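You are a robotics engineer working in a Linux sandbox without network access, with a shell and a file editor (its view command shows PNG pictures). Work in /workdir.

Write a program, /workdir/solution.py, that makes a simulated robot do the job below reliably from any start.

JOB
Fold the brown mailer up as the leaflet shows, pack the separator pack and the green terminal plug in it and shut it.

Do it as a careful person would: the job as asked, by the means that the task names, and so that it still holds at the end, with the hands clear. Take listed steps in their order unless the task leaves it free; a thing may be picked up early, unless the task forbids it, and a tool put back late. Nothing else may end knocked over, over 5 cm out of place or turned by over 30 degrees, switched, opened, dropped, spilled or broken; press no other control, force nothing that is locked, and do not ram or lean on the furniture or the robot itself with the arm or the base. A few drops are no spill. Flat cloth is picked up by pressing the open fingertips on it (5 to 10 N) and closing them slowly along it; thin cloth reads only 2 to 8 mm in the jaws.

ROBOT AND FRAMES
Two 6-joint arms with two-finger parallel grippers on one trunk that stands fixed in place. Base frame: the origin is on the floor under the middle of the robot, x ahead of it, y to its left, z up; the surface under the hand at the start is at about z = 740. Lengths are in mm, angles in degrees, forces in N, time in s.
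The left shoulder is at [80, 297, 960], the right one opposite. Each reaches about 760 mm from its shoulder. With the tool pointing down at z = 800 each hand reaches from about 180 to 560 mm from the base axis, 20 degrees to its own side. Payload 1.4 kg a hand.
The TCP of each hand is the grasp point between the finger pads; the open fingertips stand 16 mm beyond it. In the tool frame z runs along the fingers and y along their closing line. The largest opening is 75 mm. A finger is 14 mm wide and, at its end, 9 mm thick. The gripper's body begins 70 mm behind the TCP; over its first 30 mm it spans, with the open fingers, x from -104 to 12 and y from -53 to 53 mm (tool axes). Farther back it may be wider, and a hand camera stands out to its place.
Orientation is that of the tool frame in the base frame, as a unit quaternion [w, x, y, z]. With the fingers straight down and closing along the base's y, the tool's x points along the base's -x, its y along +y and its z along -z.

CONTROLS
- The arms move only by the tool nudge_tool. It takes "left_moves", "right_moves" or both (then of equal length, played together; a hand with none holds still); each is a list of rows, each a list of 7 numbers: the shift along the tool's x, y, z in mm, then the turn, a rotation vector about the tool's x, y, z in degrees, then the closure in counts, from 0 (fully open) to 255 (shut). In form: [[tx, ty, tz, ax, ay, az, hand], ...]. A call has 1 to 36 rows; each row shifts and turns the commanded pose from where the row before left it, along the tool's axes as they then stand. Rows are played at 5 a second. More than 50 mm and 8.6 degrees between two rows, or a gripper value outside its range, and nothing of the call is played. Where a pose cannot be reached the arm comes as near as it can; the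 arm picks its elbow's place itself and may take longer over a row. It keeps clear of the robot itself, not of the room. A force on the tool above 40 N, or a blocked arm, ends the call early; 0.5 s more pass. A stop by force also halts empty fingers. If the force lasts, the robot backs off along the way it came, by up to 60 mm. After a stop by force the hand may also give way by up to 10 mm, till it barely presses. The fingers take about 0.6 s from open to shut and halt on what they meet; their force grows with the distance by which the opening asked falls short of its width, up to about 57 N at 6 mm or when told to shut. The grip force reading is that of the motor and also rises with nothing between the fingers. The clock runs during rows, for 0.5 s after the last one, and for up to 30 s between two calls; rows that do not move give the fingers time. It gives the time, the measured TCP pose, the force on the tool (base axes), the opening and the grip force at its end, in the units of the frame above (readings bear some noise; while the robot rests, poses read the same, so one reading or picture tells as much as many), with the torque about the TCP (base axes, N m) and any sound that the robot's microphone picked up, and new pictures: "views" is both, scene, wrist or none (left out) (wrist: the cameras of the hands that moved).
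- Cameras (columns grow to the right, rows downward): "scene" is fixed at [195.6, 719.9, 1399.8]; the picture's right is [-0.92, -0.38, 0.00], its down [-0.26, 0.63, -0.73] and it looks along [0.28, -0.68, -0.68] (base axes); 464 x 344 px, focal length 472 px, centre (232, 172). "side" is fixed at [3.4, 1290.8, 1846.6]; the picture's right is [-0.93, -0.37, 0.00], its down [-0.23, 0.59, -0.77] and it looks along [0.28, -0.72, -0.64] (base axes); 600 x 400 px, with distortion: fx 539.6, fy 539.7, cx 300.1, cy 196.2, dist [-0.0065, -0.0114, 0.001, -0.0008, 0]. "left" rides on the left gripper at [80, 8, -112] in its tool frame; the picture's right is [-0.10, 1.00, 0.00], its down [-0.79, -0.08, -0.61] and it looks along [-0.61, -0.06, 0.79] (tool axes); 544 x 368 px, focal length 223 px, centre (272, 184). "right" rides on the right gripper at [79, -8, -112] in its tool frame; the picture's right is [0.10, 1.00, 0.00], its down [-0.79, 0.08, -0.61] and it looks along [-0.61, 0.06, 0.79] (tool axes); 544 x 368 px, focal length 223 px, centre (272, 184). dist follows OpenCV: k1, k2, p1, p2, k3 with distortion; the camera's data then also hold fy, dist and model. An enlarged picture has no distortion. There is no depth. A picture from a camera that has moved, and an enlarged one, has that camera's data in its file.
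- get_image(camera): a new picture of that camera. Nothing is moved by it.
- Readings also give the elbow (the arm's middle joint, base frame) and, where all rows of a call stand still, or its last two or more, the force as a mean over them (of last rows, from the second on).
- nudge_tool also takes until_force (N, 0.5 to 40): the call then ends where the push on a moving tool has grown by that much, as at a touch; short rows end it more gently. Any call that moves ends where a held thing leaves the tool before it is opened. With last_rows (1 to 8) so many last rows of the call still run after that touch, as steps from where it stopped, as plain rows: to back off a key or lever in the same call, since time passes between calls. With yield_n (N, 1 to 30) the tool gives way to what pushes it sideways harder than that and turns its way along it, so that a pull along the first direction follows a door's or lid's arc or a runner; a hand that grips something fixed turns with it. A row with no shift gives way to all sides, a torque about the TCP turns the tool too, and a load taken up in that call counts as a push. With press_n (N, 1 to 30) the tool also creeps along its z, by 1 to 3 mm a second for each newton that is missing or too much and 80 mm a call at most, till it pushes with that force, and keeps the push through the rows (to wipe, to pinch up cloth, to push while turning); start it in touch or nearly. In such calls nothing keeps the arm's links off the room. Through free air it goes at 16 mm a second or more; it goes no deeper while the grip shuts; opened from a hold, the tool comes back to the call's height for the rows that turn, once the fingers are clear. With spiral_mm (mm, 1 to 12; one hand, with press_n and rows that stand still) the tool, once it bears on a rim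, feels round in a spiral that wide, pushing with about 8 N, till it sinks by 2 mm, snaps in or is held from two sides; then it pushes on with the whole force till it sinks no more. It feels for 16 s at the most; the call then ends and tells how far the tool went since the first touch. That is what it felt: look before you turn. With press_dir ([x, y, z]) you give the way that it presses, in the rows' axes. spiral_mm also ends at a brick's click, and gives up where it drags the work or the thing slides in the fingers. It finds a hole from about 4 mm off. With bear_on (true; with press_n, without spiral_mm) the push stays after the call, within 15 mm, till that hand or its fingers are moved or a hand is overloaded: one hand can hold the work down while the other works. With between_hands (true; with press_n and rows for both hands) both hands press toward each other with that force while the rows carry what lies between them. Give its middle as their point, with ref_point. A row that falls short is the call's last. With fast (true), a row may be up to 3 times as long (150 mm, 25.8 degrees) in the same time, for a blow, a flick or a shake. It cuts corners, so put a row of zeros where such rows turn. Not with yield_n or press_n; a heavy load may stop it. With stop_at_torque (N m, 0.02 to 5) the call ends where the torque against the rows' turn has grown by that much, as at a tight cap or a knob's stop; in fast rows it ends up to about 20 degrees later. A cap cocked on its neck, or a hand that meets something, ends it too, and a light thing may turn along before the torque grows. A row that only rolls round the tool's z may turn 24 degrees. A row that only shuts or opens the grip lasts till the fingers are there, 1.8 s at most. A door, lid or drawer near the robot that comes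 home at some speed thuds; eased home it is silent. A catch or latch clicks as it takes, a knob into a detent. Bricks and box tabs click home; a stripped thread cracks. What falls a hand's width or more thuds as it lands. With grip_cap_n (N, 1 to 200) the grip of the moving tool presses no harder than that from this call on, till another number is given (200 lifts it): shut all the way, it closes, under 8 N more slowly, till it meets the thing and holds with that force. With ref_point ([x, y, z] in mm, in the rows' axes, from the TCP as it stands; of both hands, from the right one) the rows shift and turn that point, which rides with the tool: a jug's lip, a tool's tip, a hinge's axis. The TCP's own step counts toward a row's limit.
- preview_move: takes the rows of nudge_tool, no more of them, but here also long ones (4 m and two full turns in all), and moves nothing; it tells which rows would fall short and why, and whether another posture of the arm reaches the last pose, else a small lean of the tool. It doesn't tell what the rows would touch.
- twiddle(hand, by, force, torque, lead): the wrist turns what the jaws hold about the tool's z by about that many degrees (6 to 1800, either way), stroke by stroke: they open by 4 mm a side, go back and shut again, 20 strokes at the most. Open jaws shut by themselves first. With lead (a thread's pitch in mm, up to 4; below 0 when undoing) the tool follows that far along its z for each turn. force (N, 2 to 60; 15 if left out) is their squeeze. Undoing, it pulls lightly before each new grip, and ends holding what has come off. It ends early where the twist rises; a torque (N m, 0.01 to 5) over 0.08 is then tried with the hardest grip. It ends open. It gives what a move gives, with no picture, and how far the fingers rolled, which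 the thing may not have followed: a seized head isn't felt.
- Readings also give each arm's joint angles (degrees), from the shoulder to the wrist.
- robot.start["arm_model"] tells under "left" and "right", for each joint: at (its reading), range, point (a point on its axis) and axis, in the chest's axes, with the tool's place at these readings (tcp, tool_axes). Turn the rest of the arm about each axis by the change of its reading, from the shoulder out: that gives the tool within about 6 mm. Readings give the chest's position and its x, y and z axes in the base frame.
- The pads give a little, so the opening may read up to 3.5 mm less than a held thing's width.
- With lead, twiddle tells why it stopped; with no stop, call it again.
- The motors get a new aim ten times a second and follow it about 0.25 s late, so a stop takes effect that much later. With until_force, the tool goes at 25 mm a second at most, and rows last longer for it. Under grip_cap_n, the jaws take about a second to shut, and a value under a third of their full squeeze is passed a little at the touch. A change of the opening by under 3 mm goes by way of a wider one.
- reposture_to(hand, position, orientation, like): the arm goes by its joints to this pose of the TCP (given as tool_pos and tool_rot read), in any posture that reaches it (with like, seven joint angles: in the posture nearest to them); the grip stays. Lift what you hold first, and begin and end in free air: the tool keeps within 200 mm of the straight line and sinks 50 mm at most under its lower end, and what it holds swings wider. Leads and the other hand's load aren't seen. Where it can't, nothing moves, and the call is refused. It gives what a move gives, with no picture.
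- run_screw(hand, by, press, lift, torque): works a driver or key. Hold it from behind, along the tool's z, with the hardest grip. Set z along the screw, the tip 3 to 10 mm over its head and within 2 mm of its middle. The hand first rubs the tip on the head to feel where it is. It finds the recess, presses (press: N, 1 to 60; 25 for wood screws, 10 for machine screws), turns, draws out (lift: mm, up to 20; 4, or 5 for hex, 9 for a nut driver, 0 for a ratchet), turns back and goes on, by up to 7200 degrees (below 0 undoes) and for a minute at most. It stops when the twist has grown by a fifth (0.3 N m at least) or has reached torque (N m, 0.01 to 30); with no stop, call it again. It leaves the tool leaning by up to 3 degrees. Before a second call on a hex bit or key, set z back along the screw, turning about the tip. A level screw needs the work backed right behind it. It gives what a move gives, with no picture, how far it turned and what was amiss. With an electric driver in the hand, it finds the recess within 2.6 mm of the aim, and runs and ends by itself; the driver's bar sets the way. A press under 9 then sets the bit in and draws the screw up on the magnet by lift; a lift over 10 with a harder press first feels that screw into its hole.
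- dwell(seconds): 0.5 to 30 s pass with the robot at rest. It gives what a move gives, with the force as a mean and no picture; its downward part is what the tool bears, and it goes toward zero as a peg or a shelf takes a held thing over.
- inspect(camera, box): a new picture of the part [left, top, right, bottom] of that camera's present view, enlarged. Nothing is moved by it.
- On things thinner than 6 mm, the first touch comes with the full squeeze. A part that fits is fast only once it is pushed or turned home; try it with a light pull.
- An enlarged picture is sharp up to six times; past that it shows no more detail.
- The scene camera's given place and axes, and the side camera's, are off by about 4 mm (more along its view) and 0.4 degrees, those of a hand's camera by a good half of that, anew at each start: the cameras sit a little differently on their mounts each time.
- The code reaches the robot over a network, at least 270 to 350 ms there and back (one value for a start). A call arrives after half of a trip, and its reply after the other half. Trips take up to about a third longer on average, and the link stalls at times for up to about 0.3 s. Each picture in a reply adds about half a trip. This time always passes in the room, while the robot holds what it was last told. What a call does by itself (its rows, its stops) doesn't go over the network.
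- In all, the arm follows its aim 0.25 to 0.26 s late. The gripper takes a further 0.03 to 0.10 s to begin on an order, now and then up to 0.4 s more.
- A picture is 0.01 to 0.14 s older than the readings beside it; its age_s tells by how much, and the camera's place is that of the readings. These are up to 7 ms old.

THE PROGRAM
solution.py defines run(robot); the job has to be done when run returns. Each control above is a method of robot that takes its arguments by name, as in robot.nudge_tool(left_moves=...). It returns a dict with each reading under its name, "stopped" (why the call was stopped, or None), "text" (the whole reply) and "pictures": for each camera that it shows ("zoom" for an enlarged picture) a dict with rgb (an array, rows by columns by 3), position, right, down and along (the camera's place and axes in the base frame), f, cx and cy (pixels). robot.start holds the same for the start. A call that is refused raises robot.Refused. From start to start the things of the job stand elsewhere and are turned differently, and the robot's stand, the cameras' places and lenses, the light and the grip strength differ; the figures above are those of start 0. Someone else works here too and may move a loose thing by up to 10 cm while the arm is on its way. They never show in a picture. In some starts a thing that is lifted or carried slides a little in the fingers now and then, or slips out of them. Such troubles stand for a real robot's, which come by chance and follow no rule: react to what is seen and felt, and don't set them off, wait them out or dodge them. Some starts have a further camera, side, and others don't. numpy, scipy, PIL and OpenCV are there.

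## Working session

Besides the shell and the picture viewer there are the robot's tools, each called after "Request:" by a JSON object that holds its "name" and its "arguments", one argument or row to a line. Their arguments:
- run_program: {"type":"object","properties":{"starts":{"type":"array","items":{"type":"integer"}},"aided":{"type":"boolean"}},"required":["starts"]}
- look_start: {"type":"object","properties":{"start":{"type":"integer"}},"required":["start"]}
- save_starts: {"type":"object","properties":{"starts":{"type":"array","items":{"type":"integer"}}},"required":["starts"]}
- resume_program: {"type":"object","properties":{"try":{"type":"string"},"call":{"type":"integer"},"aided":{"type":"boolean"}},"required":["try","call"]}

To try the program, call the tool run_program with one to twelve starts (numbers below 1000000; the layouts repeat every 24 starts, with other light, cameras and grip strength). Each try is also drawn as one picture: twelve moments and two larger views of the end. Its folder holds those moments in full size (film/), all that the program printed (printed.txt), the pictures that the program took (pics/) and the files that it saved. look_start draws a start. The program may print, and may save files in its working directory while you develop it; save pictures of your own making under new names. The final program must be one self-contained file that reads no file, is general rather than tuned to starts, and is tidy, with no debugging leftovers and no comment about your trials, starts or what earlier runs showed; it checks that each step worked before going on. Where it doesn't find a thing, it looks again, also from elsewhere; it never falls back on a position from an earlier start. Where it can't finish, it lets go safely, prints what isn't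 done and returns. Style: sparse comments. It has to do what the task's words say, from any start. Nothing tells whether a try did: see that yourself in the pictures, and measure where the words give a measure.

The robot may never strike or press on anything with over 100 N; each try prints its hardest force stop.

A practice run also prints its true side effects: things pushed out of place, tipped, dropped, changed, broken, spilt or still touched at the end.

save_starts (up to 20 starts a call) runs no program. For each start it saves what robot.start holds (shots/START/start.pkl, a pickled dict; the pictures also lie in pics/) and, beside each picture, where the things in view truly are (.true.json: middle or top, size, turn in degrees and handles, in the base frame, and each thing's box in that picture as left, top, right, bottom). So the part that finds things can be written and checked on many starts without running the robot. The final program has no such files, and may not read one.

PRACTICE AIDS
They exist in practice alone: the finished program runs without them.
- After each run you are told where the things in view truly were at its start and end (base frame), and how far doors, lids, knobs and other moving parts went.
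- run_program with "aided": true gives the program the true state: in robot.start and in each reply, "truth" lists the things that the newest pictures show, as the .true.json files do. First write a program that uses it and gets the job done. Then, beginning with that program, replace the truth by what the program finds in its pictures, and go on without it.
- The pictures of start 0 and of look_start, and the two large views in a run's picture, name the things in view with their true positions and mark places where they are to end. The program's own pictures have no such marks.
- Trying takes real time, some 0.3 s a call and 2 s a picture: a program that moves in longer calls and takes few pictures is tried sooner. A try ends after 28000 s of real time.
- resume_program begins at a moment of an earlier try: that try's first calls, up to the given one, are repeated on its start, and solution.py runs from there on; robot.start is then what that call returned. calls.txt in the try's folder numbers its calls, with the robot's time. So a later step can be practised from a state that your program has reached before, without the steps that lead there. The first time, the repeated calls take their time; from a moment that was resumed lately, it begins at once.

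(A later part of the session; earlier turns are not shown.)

Request:
{"name": "run_program", "arguments": {
  "starts": [0,2,5,11,13,16],
  "aided": true
}}

```text
start 0: the program ran to its end; ended at 675 s after 456 calls; force stops 0; side effects: spares box lid is still touched; spares box left back ear is still touched; spares box right side is still touched; spares box right inner is still touched; picture: runs/074_start0/film.png
truly, at the start (base frame, mm): brown mailer middle [403.0, 155.0, 741.0], turned -104.0 degrees; separator pack middle [547.0, 253.0, 751.0], turned -73.0 degrees; brown mailer inside top [407.0, 154.0, 742.0], turned -104.0 degrees; green terminal plug middle [335.0, -138.0, 749.0], turned 96.0 degrees; brown mailer right inner wall middle [360.0, -19.0, 741.0], turned to 0.0 degrees (shut 90.0, open 0.0); brown mailer right front ear middle [298.0, 71.0, 741.0], turned to -0.0 degrees (shut 90.0, open 0.0); brown mailer right wall top middle [367.0, 11.0, 741.0], turned to 0.0 degrees (shut 90.0, open 0.0); brown mailer right outer wall middle [375.0, 43.0, 741.0], turned to -0.0 degrees (shut 90.0, open 0.0); brown mailer left front ear middle [350.0, 279.0, 741.0], turned to -0.0 degrees (shut 90.0, open 0.0); brown mailer front wall middle [323.0, 175.0, 741.0], turned to 0.0 degrees (shut 90.0, open 0.0); brown mailer right back ear middle [457.0, 32.0, 741.0], turned to 0.0 degrees (shut 90.0, open 0.0); brown mailer left outer wall middle [432.0, 268.0, 741.0], turned to 0.0 degrees (shut 90.0, open 0.0); brown mailer left wall top middle [440.0, 299.0, 741.0], turned to 0.0 degrees (shut 90.0, open 0.0); brown mailer left inner wall middle [447.0, 330.0, 741.0], turned to 0.0 degrees (shut 90.0, open 0.0); brown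 mailer left back ear middle [509.0, 239.0, 741.0], turned to -0.0 degrees (shut 90.0, open 0.0); brown mailer back wall middle [485.0, 135.0, 741.0], turned to -0.0 degrees (shut 90.0, open 0.0)
truly, at the end (base frame, mm): brown mailer middle [425.0, -6.0, 741.0], turned -96.0 degrees; separator pack middle [407.0, 461.0, 749.0], turned -1.0 degrees; brown mailer inside top [429.0, -7.0, 742.0], turned -96.0 degrees; green terminal plug middle [375.0, -405.0, 749.0], turned -3.0 degrees; brown mailer left back ear middle [465.0, 72.0, 771.0], turned to 92.7 degrees (shut 90.0, open 0.0); brown mailer right inner wall middle [419.0, -71.0, 784.0], turned to 127.5 degrees (shut 90.0, open 0.0); brown mailer right back ear middle [448.0, -92.0, 771.0], turned to 92.5 degrees (shut 90.0, open 0.0); brown mailer right outer wall middle [416.0, -91.0, 771.0], turned to 90.4 degrees (shut 90.0, open 0.0); brown mailer right wall top middle [416.0, -91.0, 803.0], turned to 10.2 degrees (shut 90.0, open 0.0); brown mailer left outer wall middle [438.0, 109.0, 741.0], turned to 0.1 degrees (shut 90.0, open 0.0); brown mailer right front ear middle [385.0, -86.0, 771.0], turned to 90.0 degrees (shut 90.0, open 0.0); brown mailer back wall middle [480.0, -12.0, 771.0], turned to 87.0 degrees (shut 90.0, open 0.0); brown mailer left wall top middle [441.0, 141.0, 741.0], turned to 0.6 degrees (shut 90.0, open 0.0); brown mailer left front ear middle [381.0, 106.0, 769.0], turned to -1.1 degrees (shut 90.0, open 0.0); brown mailer left lid wing middle [497.0, 87.0, 854.0], turned to -0.2 degrees (shut 90.0, open 0.0); brown mailer right lid wing middle [476.0, -112.0, 854.0], turned to 0.8 degrees (shut 90.0, open 0.0)
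truly, parts that move: brown mailer right inner wall turns from 90 (shut) to 0 (open) degrees: 0 at the start, -0.1 to 127.6 on the way, 127.5 at the end; brown mailer right front ear turns from 90 (shut) to 0 (open) degrees: -0 at the start, -9.4 to 157 on the way, 90 at the end; brown mailer right wall top turns from 90 (shut) to 0 (open) degrees: 0 at the start, 0 to 10.7 on the way, 10.2 at the end; brown mailer right outer wall turns from 90 (shut) to 0 (open) degrees: -0 at the start, -0.3 to 90.4 on the way, 90.4 at the end; brown mailer left front ear turns from 90 (shut) to 0 (open) degrees: -0 at the start, -9.4 to 0.1 on the way, -1.1 at the end; brown mailer front wall turns from 90 (shut) to 0 (open) degrees: 0 at the start, -0.1 to 145.6 on the way, 87 at the end; brown mailer right back ear turns from 90 (shut) to 0 (open) degrees: 0 at the start, 0 to 172 on the way, 92.5 at the end; brown mailer left outer wall turns from 90 (shut) to 0 (open) degrees: 0 at the start, -0.6 to 5.6 on the way, 0.1 at the end
TROUBLE right hand would fall short: row 3 (row 3: the arm w

start 2: the program ran to its end; ended at 245 s after 179 calls; force stops 1, the hardest at 40 N; side effects: none; picture: runs/074_start2/film.png
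truly, at the start (base frame, mm): brown mailer middle [412.0, -16.0, 741.0], turned 70.0 degrees; separator pack middle [369.0, 322.0, 749.0], turned -143.0 degrees; brown mailer inside top [408.0, -15.0, 742.0], turned 70.0 degrees; green terminal plug middle [483.0, -297.0, 749.0], turned 92.0 degrees; brown mailer right lid wing middle [289.0, 135.0, 741.0], turned to 0.0 degrees (shut 90.0, open 0.0); brown mailer right back ear middle [372.0, 113.0, 741.0], turned to 0.0 degrees (shut 90.0, open 0.0); brown mailer lid middle [256.0, 41.0, 741.0], turned to -0.0 degrees (shut 90.0, open 0.0); brown mailer back wall middle [334.0, 13.0, 741.0], turned to -0.0 degrees (shut 90.0, open 0.0); brown mailer tuck flap middle [182.0, 68.0, 741.0], turned to -0.0 degrees (shut 90.0, open 0.0); brown mailer right outer wall middle [452.0, 93.0, 741.0], turned to -0.0 degrees (shut 90.0, open 0.0); brown mailer right wall top middle [463.0, 123.0, 741.0], turned to 0.0 degrees (shut 90.0, open 0.0); brown mailer right inner wall middle [474.0, 153.0, 741.0], turned to 0.0 degrees (shut 90.0, open 0.0); brown mailer left lid wing middle [221.0, -53.0, 741.0], turned to 0.0 degrees (shut 90.0, open 0.0); brown mailer left back ear middle [299.0, -88.0, 741.0], turned to 0.0 degrees (shut 90.0, open 0.0); brown mailer right front ear middle [526.0, 57.0, 741.0], turned to -0.0 degrees (shut 90.0, open 0.0); brown mailer front wall middle [490.0, -44.0, 741.0], turned to 0.0 degrees (shut 90.0, open 0.0)
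truly, at the end (base frame, mm): brown mailer middle [293.0, -151.0, 741.0], turned -47.0 degrees; separator pack middle [378.0, 394.0, 749.0], turned -179.0 degrees; brown mailer inside top [296.0, -148.0, 742.0], turned -47.0 degrees; green terminal plug middle [375.0, -391.0, 749.0], turned 179.0 degrees; brown mailer left lid wing middle [347.0, 36.0, 741.0], turned to 0.0 degrees (shut 90.0, open 0.0); brown mailer left back ear middle [280.0, -17.0, 741.0], turned to 0.0 degrees (shut 90.0, open 0.0); brown mailer right front ear middle [306.0, -285.0, 741.0], turned to 0.0 degrees (shut 90.0, open 0.0); brown mailer lid middle [414.0, -38.0, 741.0], turned to 0.0 degrees (shut 90.0, open 0.0); brown mailer tuck flap middle [472.0, 16.0, 741.0], turned to 0.0 degrees (shut 90.0, open 0.0); brown mailer back wall middle [354.0, -94.0, 741.0], turned to -0.0 degrees (shut 90.0, open 0.0); brown mailer left wall top middle [192.0, -42.0, 741.0], turned to -0.0 degrees (shut 90.0, open 0.0); brown mailer right wall top middle [394.0, -259.0, 741.0], turned to 0.1 degrees (shut 90.0, open 0.0); brown mailer right outer wall middle [372.0, -236.0, 741.0], turned to 0.0 degrees (shut 90.0, open 0.0); brown mailer left inner wall middle [170.0, -19.0, 741.0], turned to 0.0 degrees (shut 90.0, open 0.0); brown mailer left outer wall middle [214.0, -66.0, 741.0], turned to -0.0 degrees (shut 90.0, open 0.0); brown mailer right inner wall middle [416.0, -283.0, 741.0], turned to 0.0 degrees (shut 90.0, open 0.0)
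truly, parts that move: brown mailer right lid wing turns from 90 (shut) to 0 (open) degrees: 0 at the start, 0 to 0 on the way, 0 at the end; brown mailer right back ear turns from 90 (shut) to 0 (open) degrees: 0 at the start, 0 to 0.2 on the way, 0 at the end; brown mailer lid turns from 90 (shut) to 0 (open) degrees: -0 at the start, -0 to -0 on the way, 0 at the end; brown mailer back wall turns from 90 (shut) to 0 (open) degrees: -0 at the start, -0 to -0 on the way, -0 at the end; brown mailer tuck flap turns from 90 (shut) to 0 (open) degrees: -0 at the start, -0 to -0 on the way, 0 at the end; brown mailer right outer wall turns from 90 (shut) to 0 (open) degrees: -0 at the start, -0 to -0 on the way, 0 at the end; brown mailer right wall top turns from 90 (shut) to 0 (open) degrees: 0 at the start, 0 to 0.1 on the way, 0.1 at the end; brown mailer right inner wall turns from 90 (shut) to 0 (open) degrees: 0 at the start, 0 to 0 on the way, 0 at the end
TROUBLE stopped in row 3 (left hand): the force on the tool

start 5: the program ran to its end; ended at 1270 s after 886 calls; force stops 0; side effects: none; picture: runs/074_start5/film.png
truly, at the start (base frame, mm): brown mailer middle [318.0, -19.0, 741.0], turned 23.0 degrees; separator pack middle [451.0, 201.0, 749.0], turned 121.0 degrees; brown mailer inside top [316.0, -15.0, 742.0], turned 23.0 degrees; green terminal plug middle [334.0, -290.0, 749.0], turned 95.0 degrees; brown mailer front wall middle [351.0, -95.0, 741.0], turned to 0.0 degrees (shut 90.0, open 0.0); brown mailer left front ear middle [252.0, -136.0, 741.0], turned to -0.0 degrees (shut 90.0, open 0.0); brown mailer left outer wall middle [211.0, -65.0, 741.0], turned to -0.0 degrees (shut 90.0, open 0.0); brown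 mailer left wall top middle [182.0, -78.0, 741.0], turned to -0.0 degrees (shut 90.0, open 0.0); brown mailer left inner wall middle [152.0, -90.0, 741.0], turned to -0.0 degrees (shut 90.0, open 0.0); brown mailer right front ear middle [448.0, -51.0, 741.0], turned to -0.0 degrees (shut 90.0, open 0.0); brown mailer lid middle [252.0, 133.0, 741.0], turned to -0.0 degrees (shut 90.0, open 0.0); brown mailer back wall middle [284.0, 58.0, 741.0], turned to -0.0 degrees (shut 90.0, open 0.0); brown mailer right lid wing middle [343.0, 174.0, 741.0], turned to 0.0 degrees (shut 90.0, open 0.0); brown mailer right back ear middle [383.0, 99.0, 741.0], turned to 0.0 degrees (shut 90.0, open 0.0); brown mailer left back ear middle [187.0, 14.0, 741.0], turned to 0.0 degrees (shut 90.0, open 0.0); brown mailer right outer wall middle [424.0, 27.0, 741.0], turned to -0.0 degrees (shut 90.0, open 0.0)
truly, at the end (base frame, mm): brown mailer middle [461.0, -95.0, 741.0], turned -39.0 degrees; separator pack middle [437.0, -80.0, 751.0], turned -129.0 degrees; brown mailer inside top [464.0, -92.0, 742.0], turned -39.0 degrees; green terminal plug middle [484.0, -111.0, 751.0], turned -127.0 degrees; brown mailer left wall top middle [396.0, -42.0, 801.0], turned to 91.9 degrees (shut 90.0, open 0.0); brown mailer left lid wing middle [405.0, -44.0, 776.0], turned to 93.3 degrees (shut 90.0, open 0.0); brown mailer left outer wall middle [394.0, -41.0, 771.0], turned to 89.5 degrees (shut 90.0, open 0.0); brown mailer left inner wall middle [398.0, -44.0, 771.0], turned to 87.4 degrees (shut 90.0, open 0.0); brown mailer left front ear middle [376.0, -68.0, 771.0], turned to 89.4 degrees (shut 90.0, open 0.0); brown mailer left back ear middle [416.0, -18.0, 771.0], turned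 to 89.4 degrees (shut 90.0, open 0.0); brown mailer right front ear middle [506.0, -172.0, 771.0], turned to 89.4 degrees (shut 90.0, open 0.0); brown mailer front wall middle [426.0, -138.0, 771.0], turned to 85.3 degrees (shut 90.0, open 0.0); brown mailer lid middle [464.0, -91.0, 799.0], turned to 95.6 degrees (shut 90.0, open 0.0); brown mailer right wall top middle [527.0, -147.0, 801.0], turned to 89.0 degrees (shut 90.0, open 0.0); brown mailer tuck flap middle [430.0, -133.0, 770.0], turned to 83.4 degrees (shut 90.0, open 0.0); brown mailer right outer wall middle [529.0, -149.0, 771.0], turned to 89.5 degrees (shut 90.0, open 0.0)
truly, parts that move: brown mailer front wall turns from 90 (shut) to 0 (open) degrees: 0 at the start, 0 to 146.5 on the way, 85.3 at the end; brown mailer left front ear turns from 90 (shut) to 0 (open) degrees: -0 at the start, -11.3 to 164.7 on the way, 89.4 at the end; brown mailer left outer wall turns from 90 (shut) to 0 (open) degrees: -0 at the start, -0.2 to 90.4 on the way, 89.5 at the end; brown mailer left wall top turns from 90 (shut) to 0 (open) degrees: -0 at the start, -0 to 93.9 on the way, 91.9 at the end; brown mailer left inner wall turns from 90 (shut) to 0 (open) degrees: -0 at the start, -0.6 to 127.8 on the way, 87.4 at the end; brown mailer right front ear turns from 90 (shut) to 0 (open) degrees: -0 at the start, -11.3 to 153.1 on the way, 89.4 at the end; brown mailer lid turns from 90 (shut) to 0 (open) degrees: -0 at the start, -2.1 to 95.6 on the way, 95.6 at the end; brown mailer back wall turns from 90 (shut) to 0 (open) degrees: -0 at the start, -0.6 to 91.3 on the way, 86.6 at the end
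END

start 11: the program ran to its end; ended at 57 s after 41 calls; force stops 0; side effects: none; picture: runs/074_start11/film.png
truly, at the start (base frame, mm): brown mailer middle [427.0, -28.0, 741.0], turned -70.0 degrees; separator pack middle [687.0, 191.0, 749.0], turned 114.0 degrees; brown mailer inside top [430.0, -27.0, 742.0], turned -70.0 degrees; green terminal plug middle [574.0, -177.0, 749.0], turned 101.0 degrees; brown mailer left inner wall middle [365.0, 141.0, 741.0], turned to 0.0 degrees (shut 90.0, open 0.0); brown mailer left wall top middle [376.0, 111.0, 741.0], turned to 0.0 degrees (shut 90.0, open 0.0); brown mailer left front ear middle [313.0, 44.0, 741.0], turned to -0.0 degrees (shut 90.0, open 0.0); brown mailer left outer wall middle [387.0, 81.0, 741.0], turned to -0.0 degrees (shut 90.0, open 0.0); brown mailer left back ear middle [467.0, 100.0, 741.0], turned to 0.0 degrees (shut 90.0, open 0.0); brown mailer front wall middle [349.0, -57.0, 741.0], turned to 0.0 degrees (shut 90.0, open 0.0); brown mailer back wall middle [505.0, 0.0, 741.0], turned to -0.0 degrees (shut 90.0, open 0.0); brown mailer left lid wing middle [549.0, 123.0, 741.0], turned to 0.0 degrees (shut 90.0, open 0.0); brown mailer lid middle [583.0, 28.0, 741.0], turned to -0.0 degrees (shut 90.0, open 0.0); brown mailer right front ear middle [386.0, -157.0, 741.0], turned to -0.0 degrees (shut 90.0, open 0.0); brown mailer right outer wall middle [466.0, -137.0, 741.0], turned to -0.0 degrees (shut 90.0, open 0.0); brown mailer right inner wall middle [488.0, -198.0, 741.0], turned to 0.0 degrees (shut 90.0, open 0.0)
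truly, at the end (base frame, mm): brown mailer middle [427.0, -28.0, 741.0], turned -70.0 degrees; separator pack middle [687.0, 191.0, 749.0], turned 114.0 degrees; brown mailer inside top [430.0, -27.0, 742.0], turned -70.0 degrees; green terminal plug middle [574.0, -177.0, 749.0], turned 101.0 degrees; brown mailer left lid wing middle [549.0, 123.0, 741.0], turned to 0.0 degrees (shut 90.0, open 0.0); brown mailer tuck flap middle [657.0, 56.0, 741.0], turned to -0.0 degrees (shut 90.0, open 0.0); brown mailer right front ear middle [386.0, -157.0, 741.0], turned to -0.0 degrees (shut 90.0, open 0.0); brown mailer lid middle [583.0, 28.0, 741.0], turned to -0.0 degrees (shut 90.0, open 0.0); brown mailer right inner wall middle [488.0, -198.0, 741.0], turned to 0.0 degrees (shut 90.0, open 0.0); brown mailer right wall top middle [477.0, -168.0, 741.0], turned to 0.0 degrees (shut 90.0, open 0.0); brown mailer left back ear middle [467.0, 100.0, 741.0], turned to 0.0 degrees (shut 90.0, open 0.0); brown mailer right outer wall middle [466.0, -137.0, 741.0], turned to -0.0 degrees (shut 90.0, open 0.0); brown mailer front wall middle [349.0, -57.0, 741.0], turned to 0.0 degrees (shut 90.0, open 0.0); brown mailer back wall middle [505.0, 0.0, 741.0], turned to -0.0 degrees (shut 90.0, open 0.0); brown mailer right lid wing middle [618.0, -65.0, 741.0], turned to 0.0 degrees (shut 90.0, open 0.0); leaflet middle [845.0, -60.0, 873.0], turned -88.0 degrees
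truly, parts that move: brown mailer left inner wall turns from 90 (shut) to 0 (open) degrees: 0 at the start, 0 to 0 on the way, 0 at the end; brown mailer left wall top turns from 90 (shut) to 0 (open) degrees: 0 at the start, 0 to 0 on the way, 0 at the end; brown mailer left front ear turns from 90 (shut) to 0 (open) degrees: -0 at the start, -0 to -0 on the way, -0 at the end; brown mailer left outer wall turns from 90 (shut) to 0 (open) degrees: -0 at the start, -0 to -0 on the way, -0 at the end; brown mailer left back ear turns from 90 (shut) to 0 (open) degrees: 0 at the start, 0 to 0 on the way, 0 at the end; brown mailer front wall turns from 90 (shut) to 0 (open) degrees: 0 at the start, 0 to 0 on the way, 0 at the end; brown mailer back wall turns from 90 (shut) to 0 (open) degrees: -0 at the start, -0 to -0 on the way, -0 at the end; brown mailer left lid wing turns from 90 (shut) to 0 (open) degrees: 0 at the start, 0 to 0 on the way, 0 at the end
TROUBLE the separator pack is out of reach ['start:2', 'clea

start 13: the program ran to its end; ended at 643 s after 441 calls; force stops 0; side effects: spares box front is still touched; spares box right front ear is still touched; spares box lid is still touched; spares box left back ear is still touched; spares box right side is still touched; spares box right roll is still touched; picture: runs/074_start13/film.png
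truly, at the start (base frame, mm): brown mailer middle [311.0, 144.0, 741.0], turned -92.0 degrees; separator pack middle [467.0, 443.0, 749.0], turned -107.0 degrees; brown mailer inside top [315.0, 144.0, 742.0], turned -92.0 degrees; green terminal plug middle [278.0, -158.0, 749.0], turned 115.0 degrees; brown mailer right wall top middle [306.0, -4.0, 741.0], turned to 0.0 degrees (shut 90.0, open 0.0); brown mailer right inner wall middle [305.0, -36.0, 741.0], turned to 0.0 degrees (shut 90.0, open 0.0); brown mailer right outer wall middle [307.0, 28.0, 741.0], turned to -0.0 degrees (shut 90.0, open 0.0); brown mailer right front ear middle [225.0, 40.0, 741.0], turned to -0.0 degrees (shut 90.0, open 0.0); brown mailer left inner wall middle [317.0, 324.0, 741.0], turned to 0.0 degrees (shut 90.0, open 0.0); brown mailer left wall top middle [316.0, 293.0, 741.0], turned to 0.0 degrees (shut 90.0, open 0.0); brown mailer right back ear middle [389.0, 35.0, 741.0], turned to 0.0 degrees (shut 90.0, open 0.0); brown mailer left outer wall middle [315.0, 260.0, 741.0], turned to -0.0 degrees (shut 90.0, open 0.0); brown mailer left front ear middle [233.0, 254.0, 741.0], turned to -0.0 degrees (shut 90.0, open 0.0); brown mailer front wall middle [228.0, 147.0, 741.0], turned to 0.0 degrees (shut 90.0, open 0.0); brown mailer left back ear middle [396.0, 248.0, 741.0], turned to 0.0 degrees (shut 90.0, open 0.0); brown mailer back wall middle [394.0, 142.0, 741.0], turned to -0.0 degrees (shut 90.0, open 0.0)
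truly, at the end (base frame, mm): brown mailer middle [440.0, -1.0, 742.0], turned -94.0 degrees; separator pack middle [467.0, 443.0, 749.0], turned -107.0 degrees; brown mailer inside top [444.0, -1.0, 742.0], turned -94.0 degrees; green terminal plug middle [385.0, -404.0, 749.0], turned -3.0 degrees; brown mailer left back ear middle [478.0, 79.0, 771.0], turned to 92.8 degrees (shut 90.0, open 0.0); brown mailer right outer wall middle [433.0, -86.0, 772.0], turned to 90.2 degrees (shut 90.0, open 0.0); brown mailer right inner wall middle [434.0, -82.0, 774.0], turned to 118.5 degrees (shut 90.0, open 0.0); brown mailer right back ear middle [465.0, -86.0, 771.0], turned to 89.7 degrees (shut 90.0, open 0.0); brown mailer right wall top middle [434.0, -84.0, 803.0], turned to 61.4 degrees (shut 90.0, open 0.0); brown mailer right front ear middle [399.0, -81.0, 773.0], turned to 90.0 degrees (shut 90.0, open 0.0); brown mailer left outer wall middle [449.0, 115.0, 741.0], turned to 0.3 degrees (shut 90.0, open 0.0); brown mailer left wall top middle [451.0, 147.0, 742.0], turned to 0.7 degrees (shut 90.0, open 0.0); brown mailer left front ear middle [390.0, 110.0, 770.0], turned to -1.0 degrees (shut 90.0, open 0.0); brown mailer back wall middle [495.0, -5.0, 771.0], turned to 87.0 degrees (shut 90.0, open 0.0); brown mailer left lid wing middle [509.0, 94.0, 854.0], turned to 0.3 degrees (shut 90.0, open 0.0); brown mailer left inner wall middle [454.0, 177.0, 752.0], turned to 19.6 degrees (shut 90.0, open 0.0)
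truly, parts that move: brown mailer right wall top turns from 90 (shut) to 0 (open) degrees: 0 at the start, 0 to 65.9 on the way, 61.4 at the end; brown mailer right inner wall turns from 90 (shut) to 0 (open) degrees: 0 at the start, 0 to 128.7 on the way, 118.5 at the end; brown mailer right outer wall turns from 90 (shut) to 0 (open) degrees: -0 at the start, -0.4 to 90.4 on the way, 90.2 at the end; brown mailer right front ear turns from 90 (shut) to 0 (open) degrees: -0 at the start, -11.7 to 158.8 on the way, 90 at the end; brown mailer left inner wall turns from 90 (shut) to 0 (open) degrees: 0 at the start, -0.5 to 49 on the way, 19.6 at the end; brown mailer left wall top turns from 90 (shut) to 0 (open) degrees: 0 at the start, 0 to 10.9 on the way, 0.7 at the end; brown mailer right back ear turns from 90 (shut) to 0 (open) degrees: 0 at the start, 0 to 172 on the way, 89.7 at the end; brown mailer left outer wall turns from 90 (shut) to 0 (open) degrees: -0 at the start, -0.2 to 4.5 on the way, 0.3 at the end
TROUBLE the tabs of the right wall did not click home ['roll

start 16: the program ran to its end; ended at 1611 s after 1160 calls; force stops 0; side effects: none; picture: runs/074_start16/film.png
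truly, at the start (base frame, mm): brown mailer middle [391.0, -41.0, 741.0], turned -38.0 degrees; separator pack middle [679.0, 243.0, 749.0], turned -7.0 degrees; brown mailer inside top [393.0, -38.0, 742.0], turned -38.0 degrees; green terminal plug middle [613.0, -309.0, 749.0], turned 112.0 degrees; brown mailer left lid wing middle [416.0, 152.0, 741.0], turned to 0.0 degrees (shut 90.0, open 0.0); brown mailer right front ear middle [424.0, -171.0, 741.0], turned to -0.0 degrees (shut 90.0, open 0.0)
truly, at the end (base frame, mm): brown mailer middle [454.0, -104.0, 741.0], turned -48.0 degrees; separator pack middle [430.0, -87.0, 751.0], turned 41.0 degrees; brown mailer inside top [457.0, -102.0, 742.0], turned -48.0 degrees; green terminal plug middle [469.0, -126.0, 751.0], turned -135.0 degrees; brown mailer tuck flap middle [426.0, -130.0, 866.0], turned to 66.2 degrees (shut 90.0, open 0.0); brown mailer front wall middle [413.0, -143.0, 770.0], turned to 83.6 degrees (shut 90.0, open 0.0); brown mailer lid middle [472.0, -89.0, 838.0], turned to 51.2 degrees (shut 90.0, open 0.0); brown mailer left lid wing middle [408.0, -44.0, 823.0], turned to 93.6 degrees (shut 90.0, open 0.0); brown mailer right lid wing middle [511.0, -156.0, 823.0], turned to 94.6 degrees (shut 90.0, open 0.0); brown mailer left wall top middle [398.0, -43.0, 801.0], turned to 85.9 degrees (shut 90.0, open 0.0); brown mailer left front ear middle [373.0, -65.0, 772.0], turned to 89.4 degrees (shut 90.0, open 0.0); brown mailer right wall top middle [511.0, -166.0, 801.0], turned to 85.4 degrees (shut 90.0, open 0.0); brown mailer right front ear middle [486.0, -189.0, 772.0], turned to 89.4 degrees (shut 90.0, open 0.0); brown mailer left inner wall middle [400.0, -45.0,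 772.0], turned to 93.4 degrees (shut 90.0, open 0.0); brown mailer left outer wall middle [396.0, -41.0, 771.0], turned to 89.5 degrees (shut 90.0, open 0.0); brown mailer right inner wall middle [509.0, -164.0, 772.0], turned to 93.9 degrees (shut 90.0, open 0.0)
truly, parts that move: brown mailer left lid wing turns from 90 (shut) to 0 (open) degrees: 0 at the start, -0.3 to 162.1 on the way, 93.6 at the end; brown mailer right front ear turns from 90 (shut) to 0 (open) degrees: -0 at the start, -11.3 to 154.3 on the way, 89.4 at the end; brown mailer left back ear turns from 90 (shut) to 0 (open) degrees: 0 at the start, 0 to 171.1 on the way, 89.4 at the end; brown mailer left wall top turns from 90 (shut) to 0 (open) degrees: -0 at the start, -0 to 87.3 on the way, 85.9 at the end; brown mailer left inner wall turns from 90 (shut) to 0 (open) degrees: -0 at the start, -0.5 to 129.7 on the way, 93.4 at the end; brown mailer front wall turns from 90 (shut) to 0 (open) degrees: 0 at the start, -0.2 to 146.5 on the way, 83.6 at the end; brown mailer left outer wall turns from 90 (shut) to 0 (open) degrees: -0 at the start, -0.1 to 90.4 on the way, 89.5 at the end; brown mailer back wall turns from 90 (shut) to 0 (open) degrees: -0 at the start, -0.7 to 90.9 on the way, 83.4 at the end
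TROUBLE the lid would not stay shut ['shut:38', 'shut:536']
```

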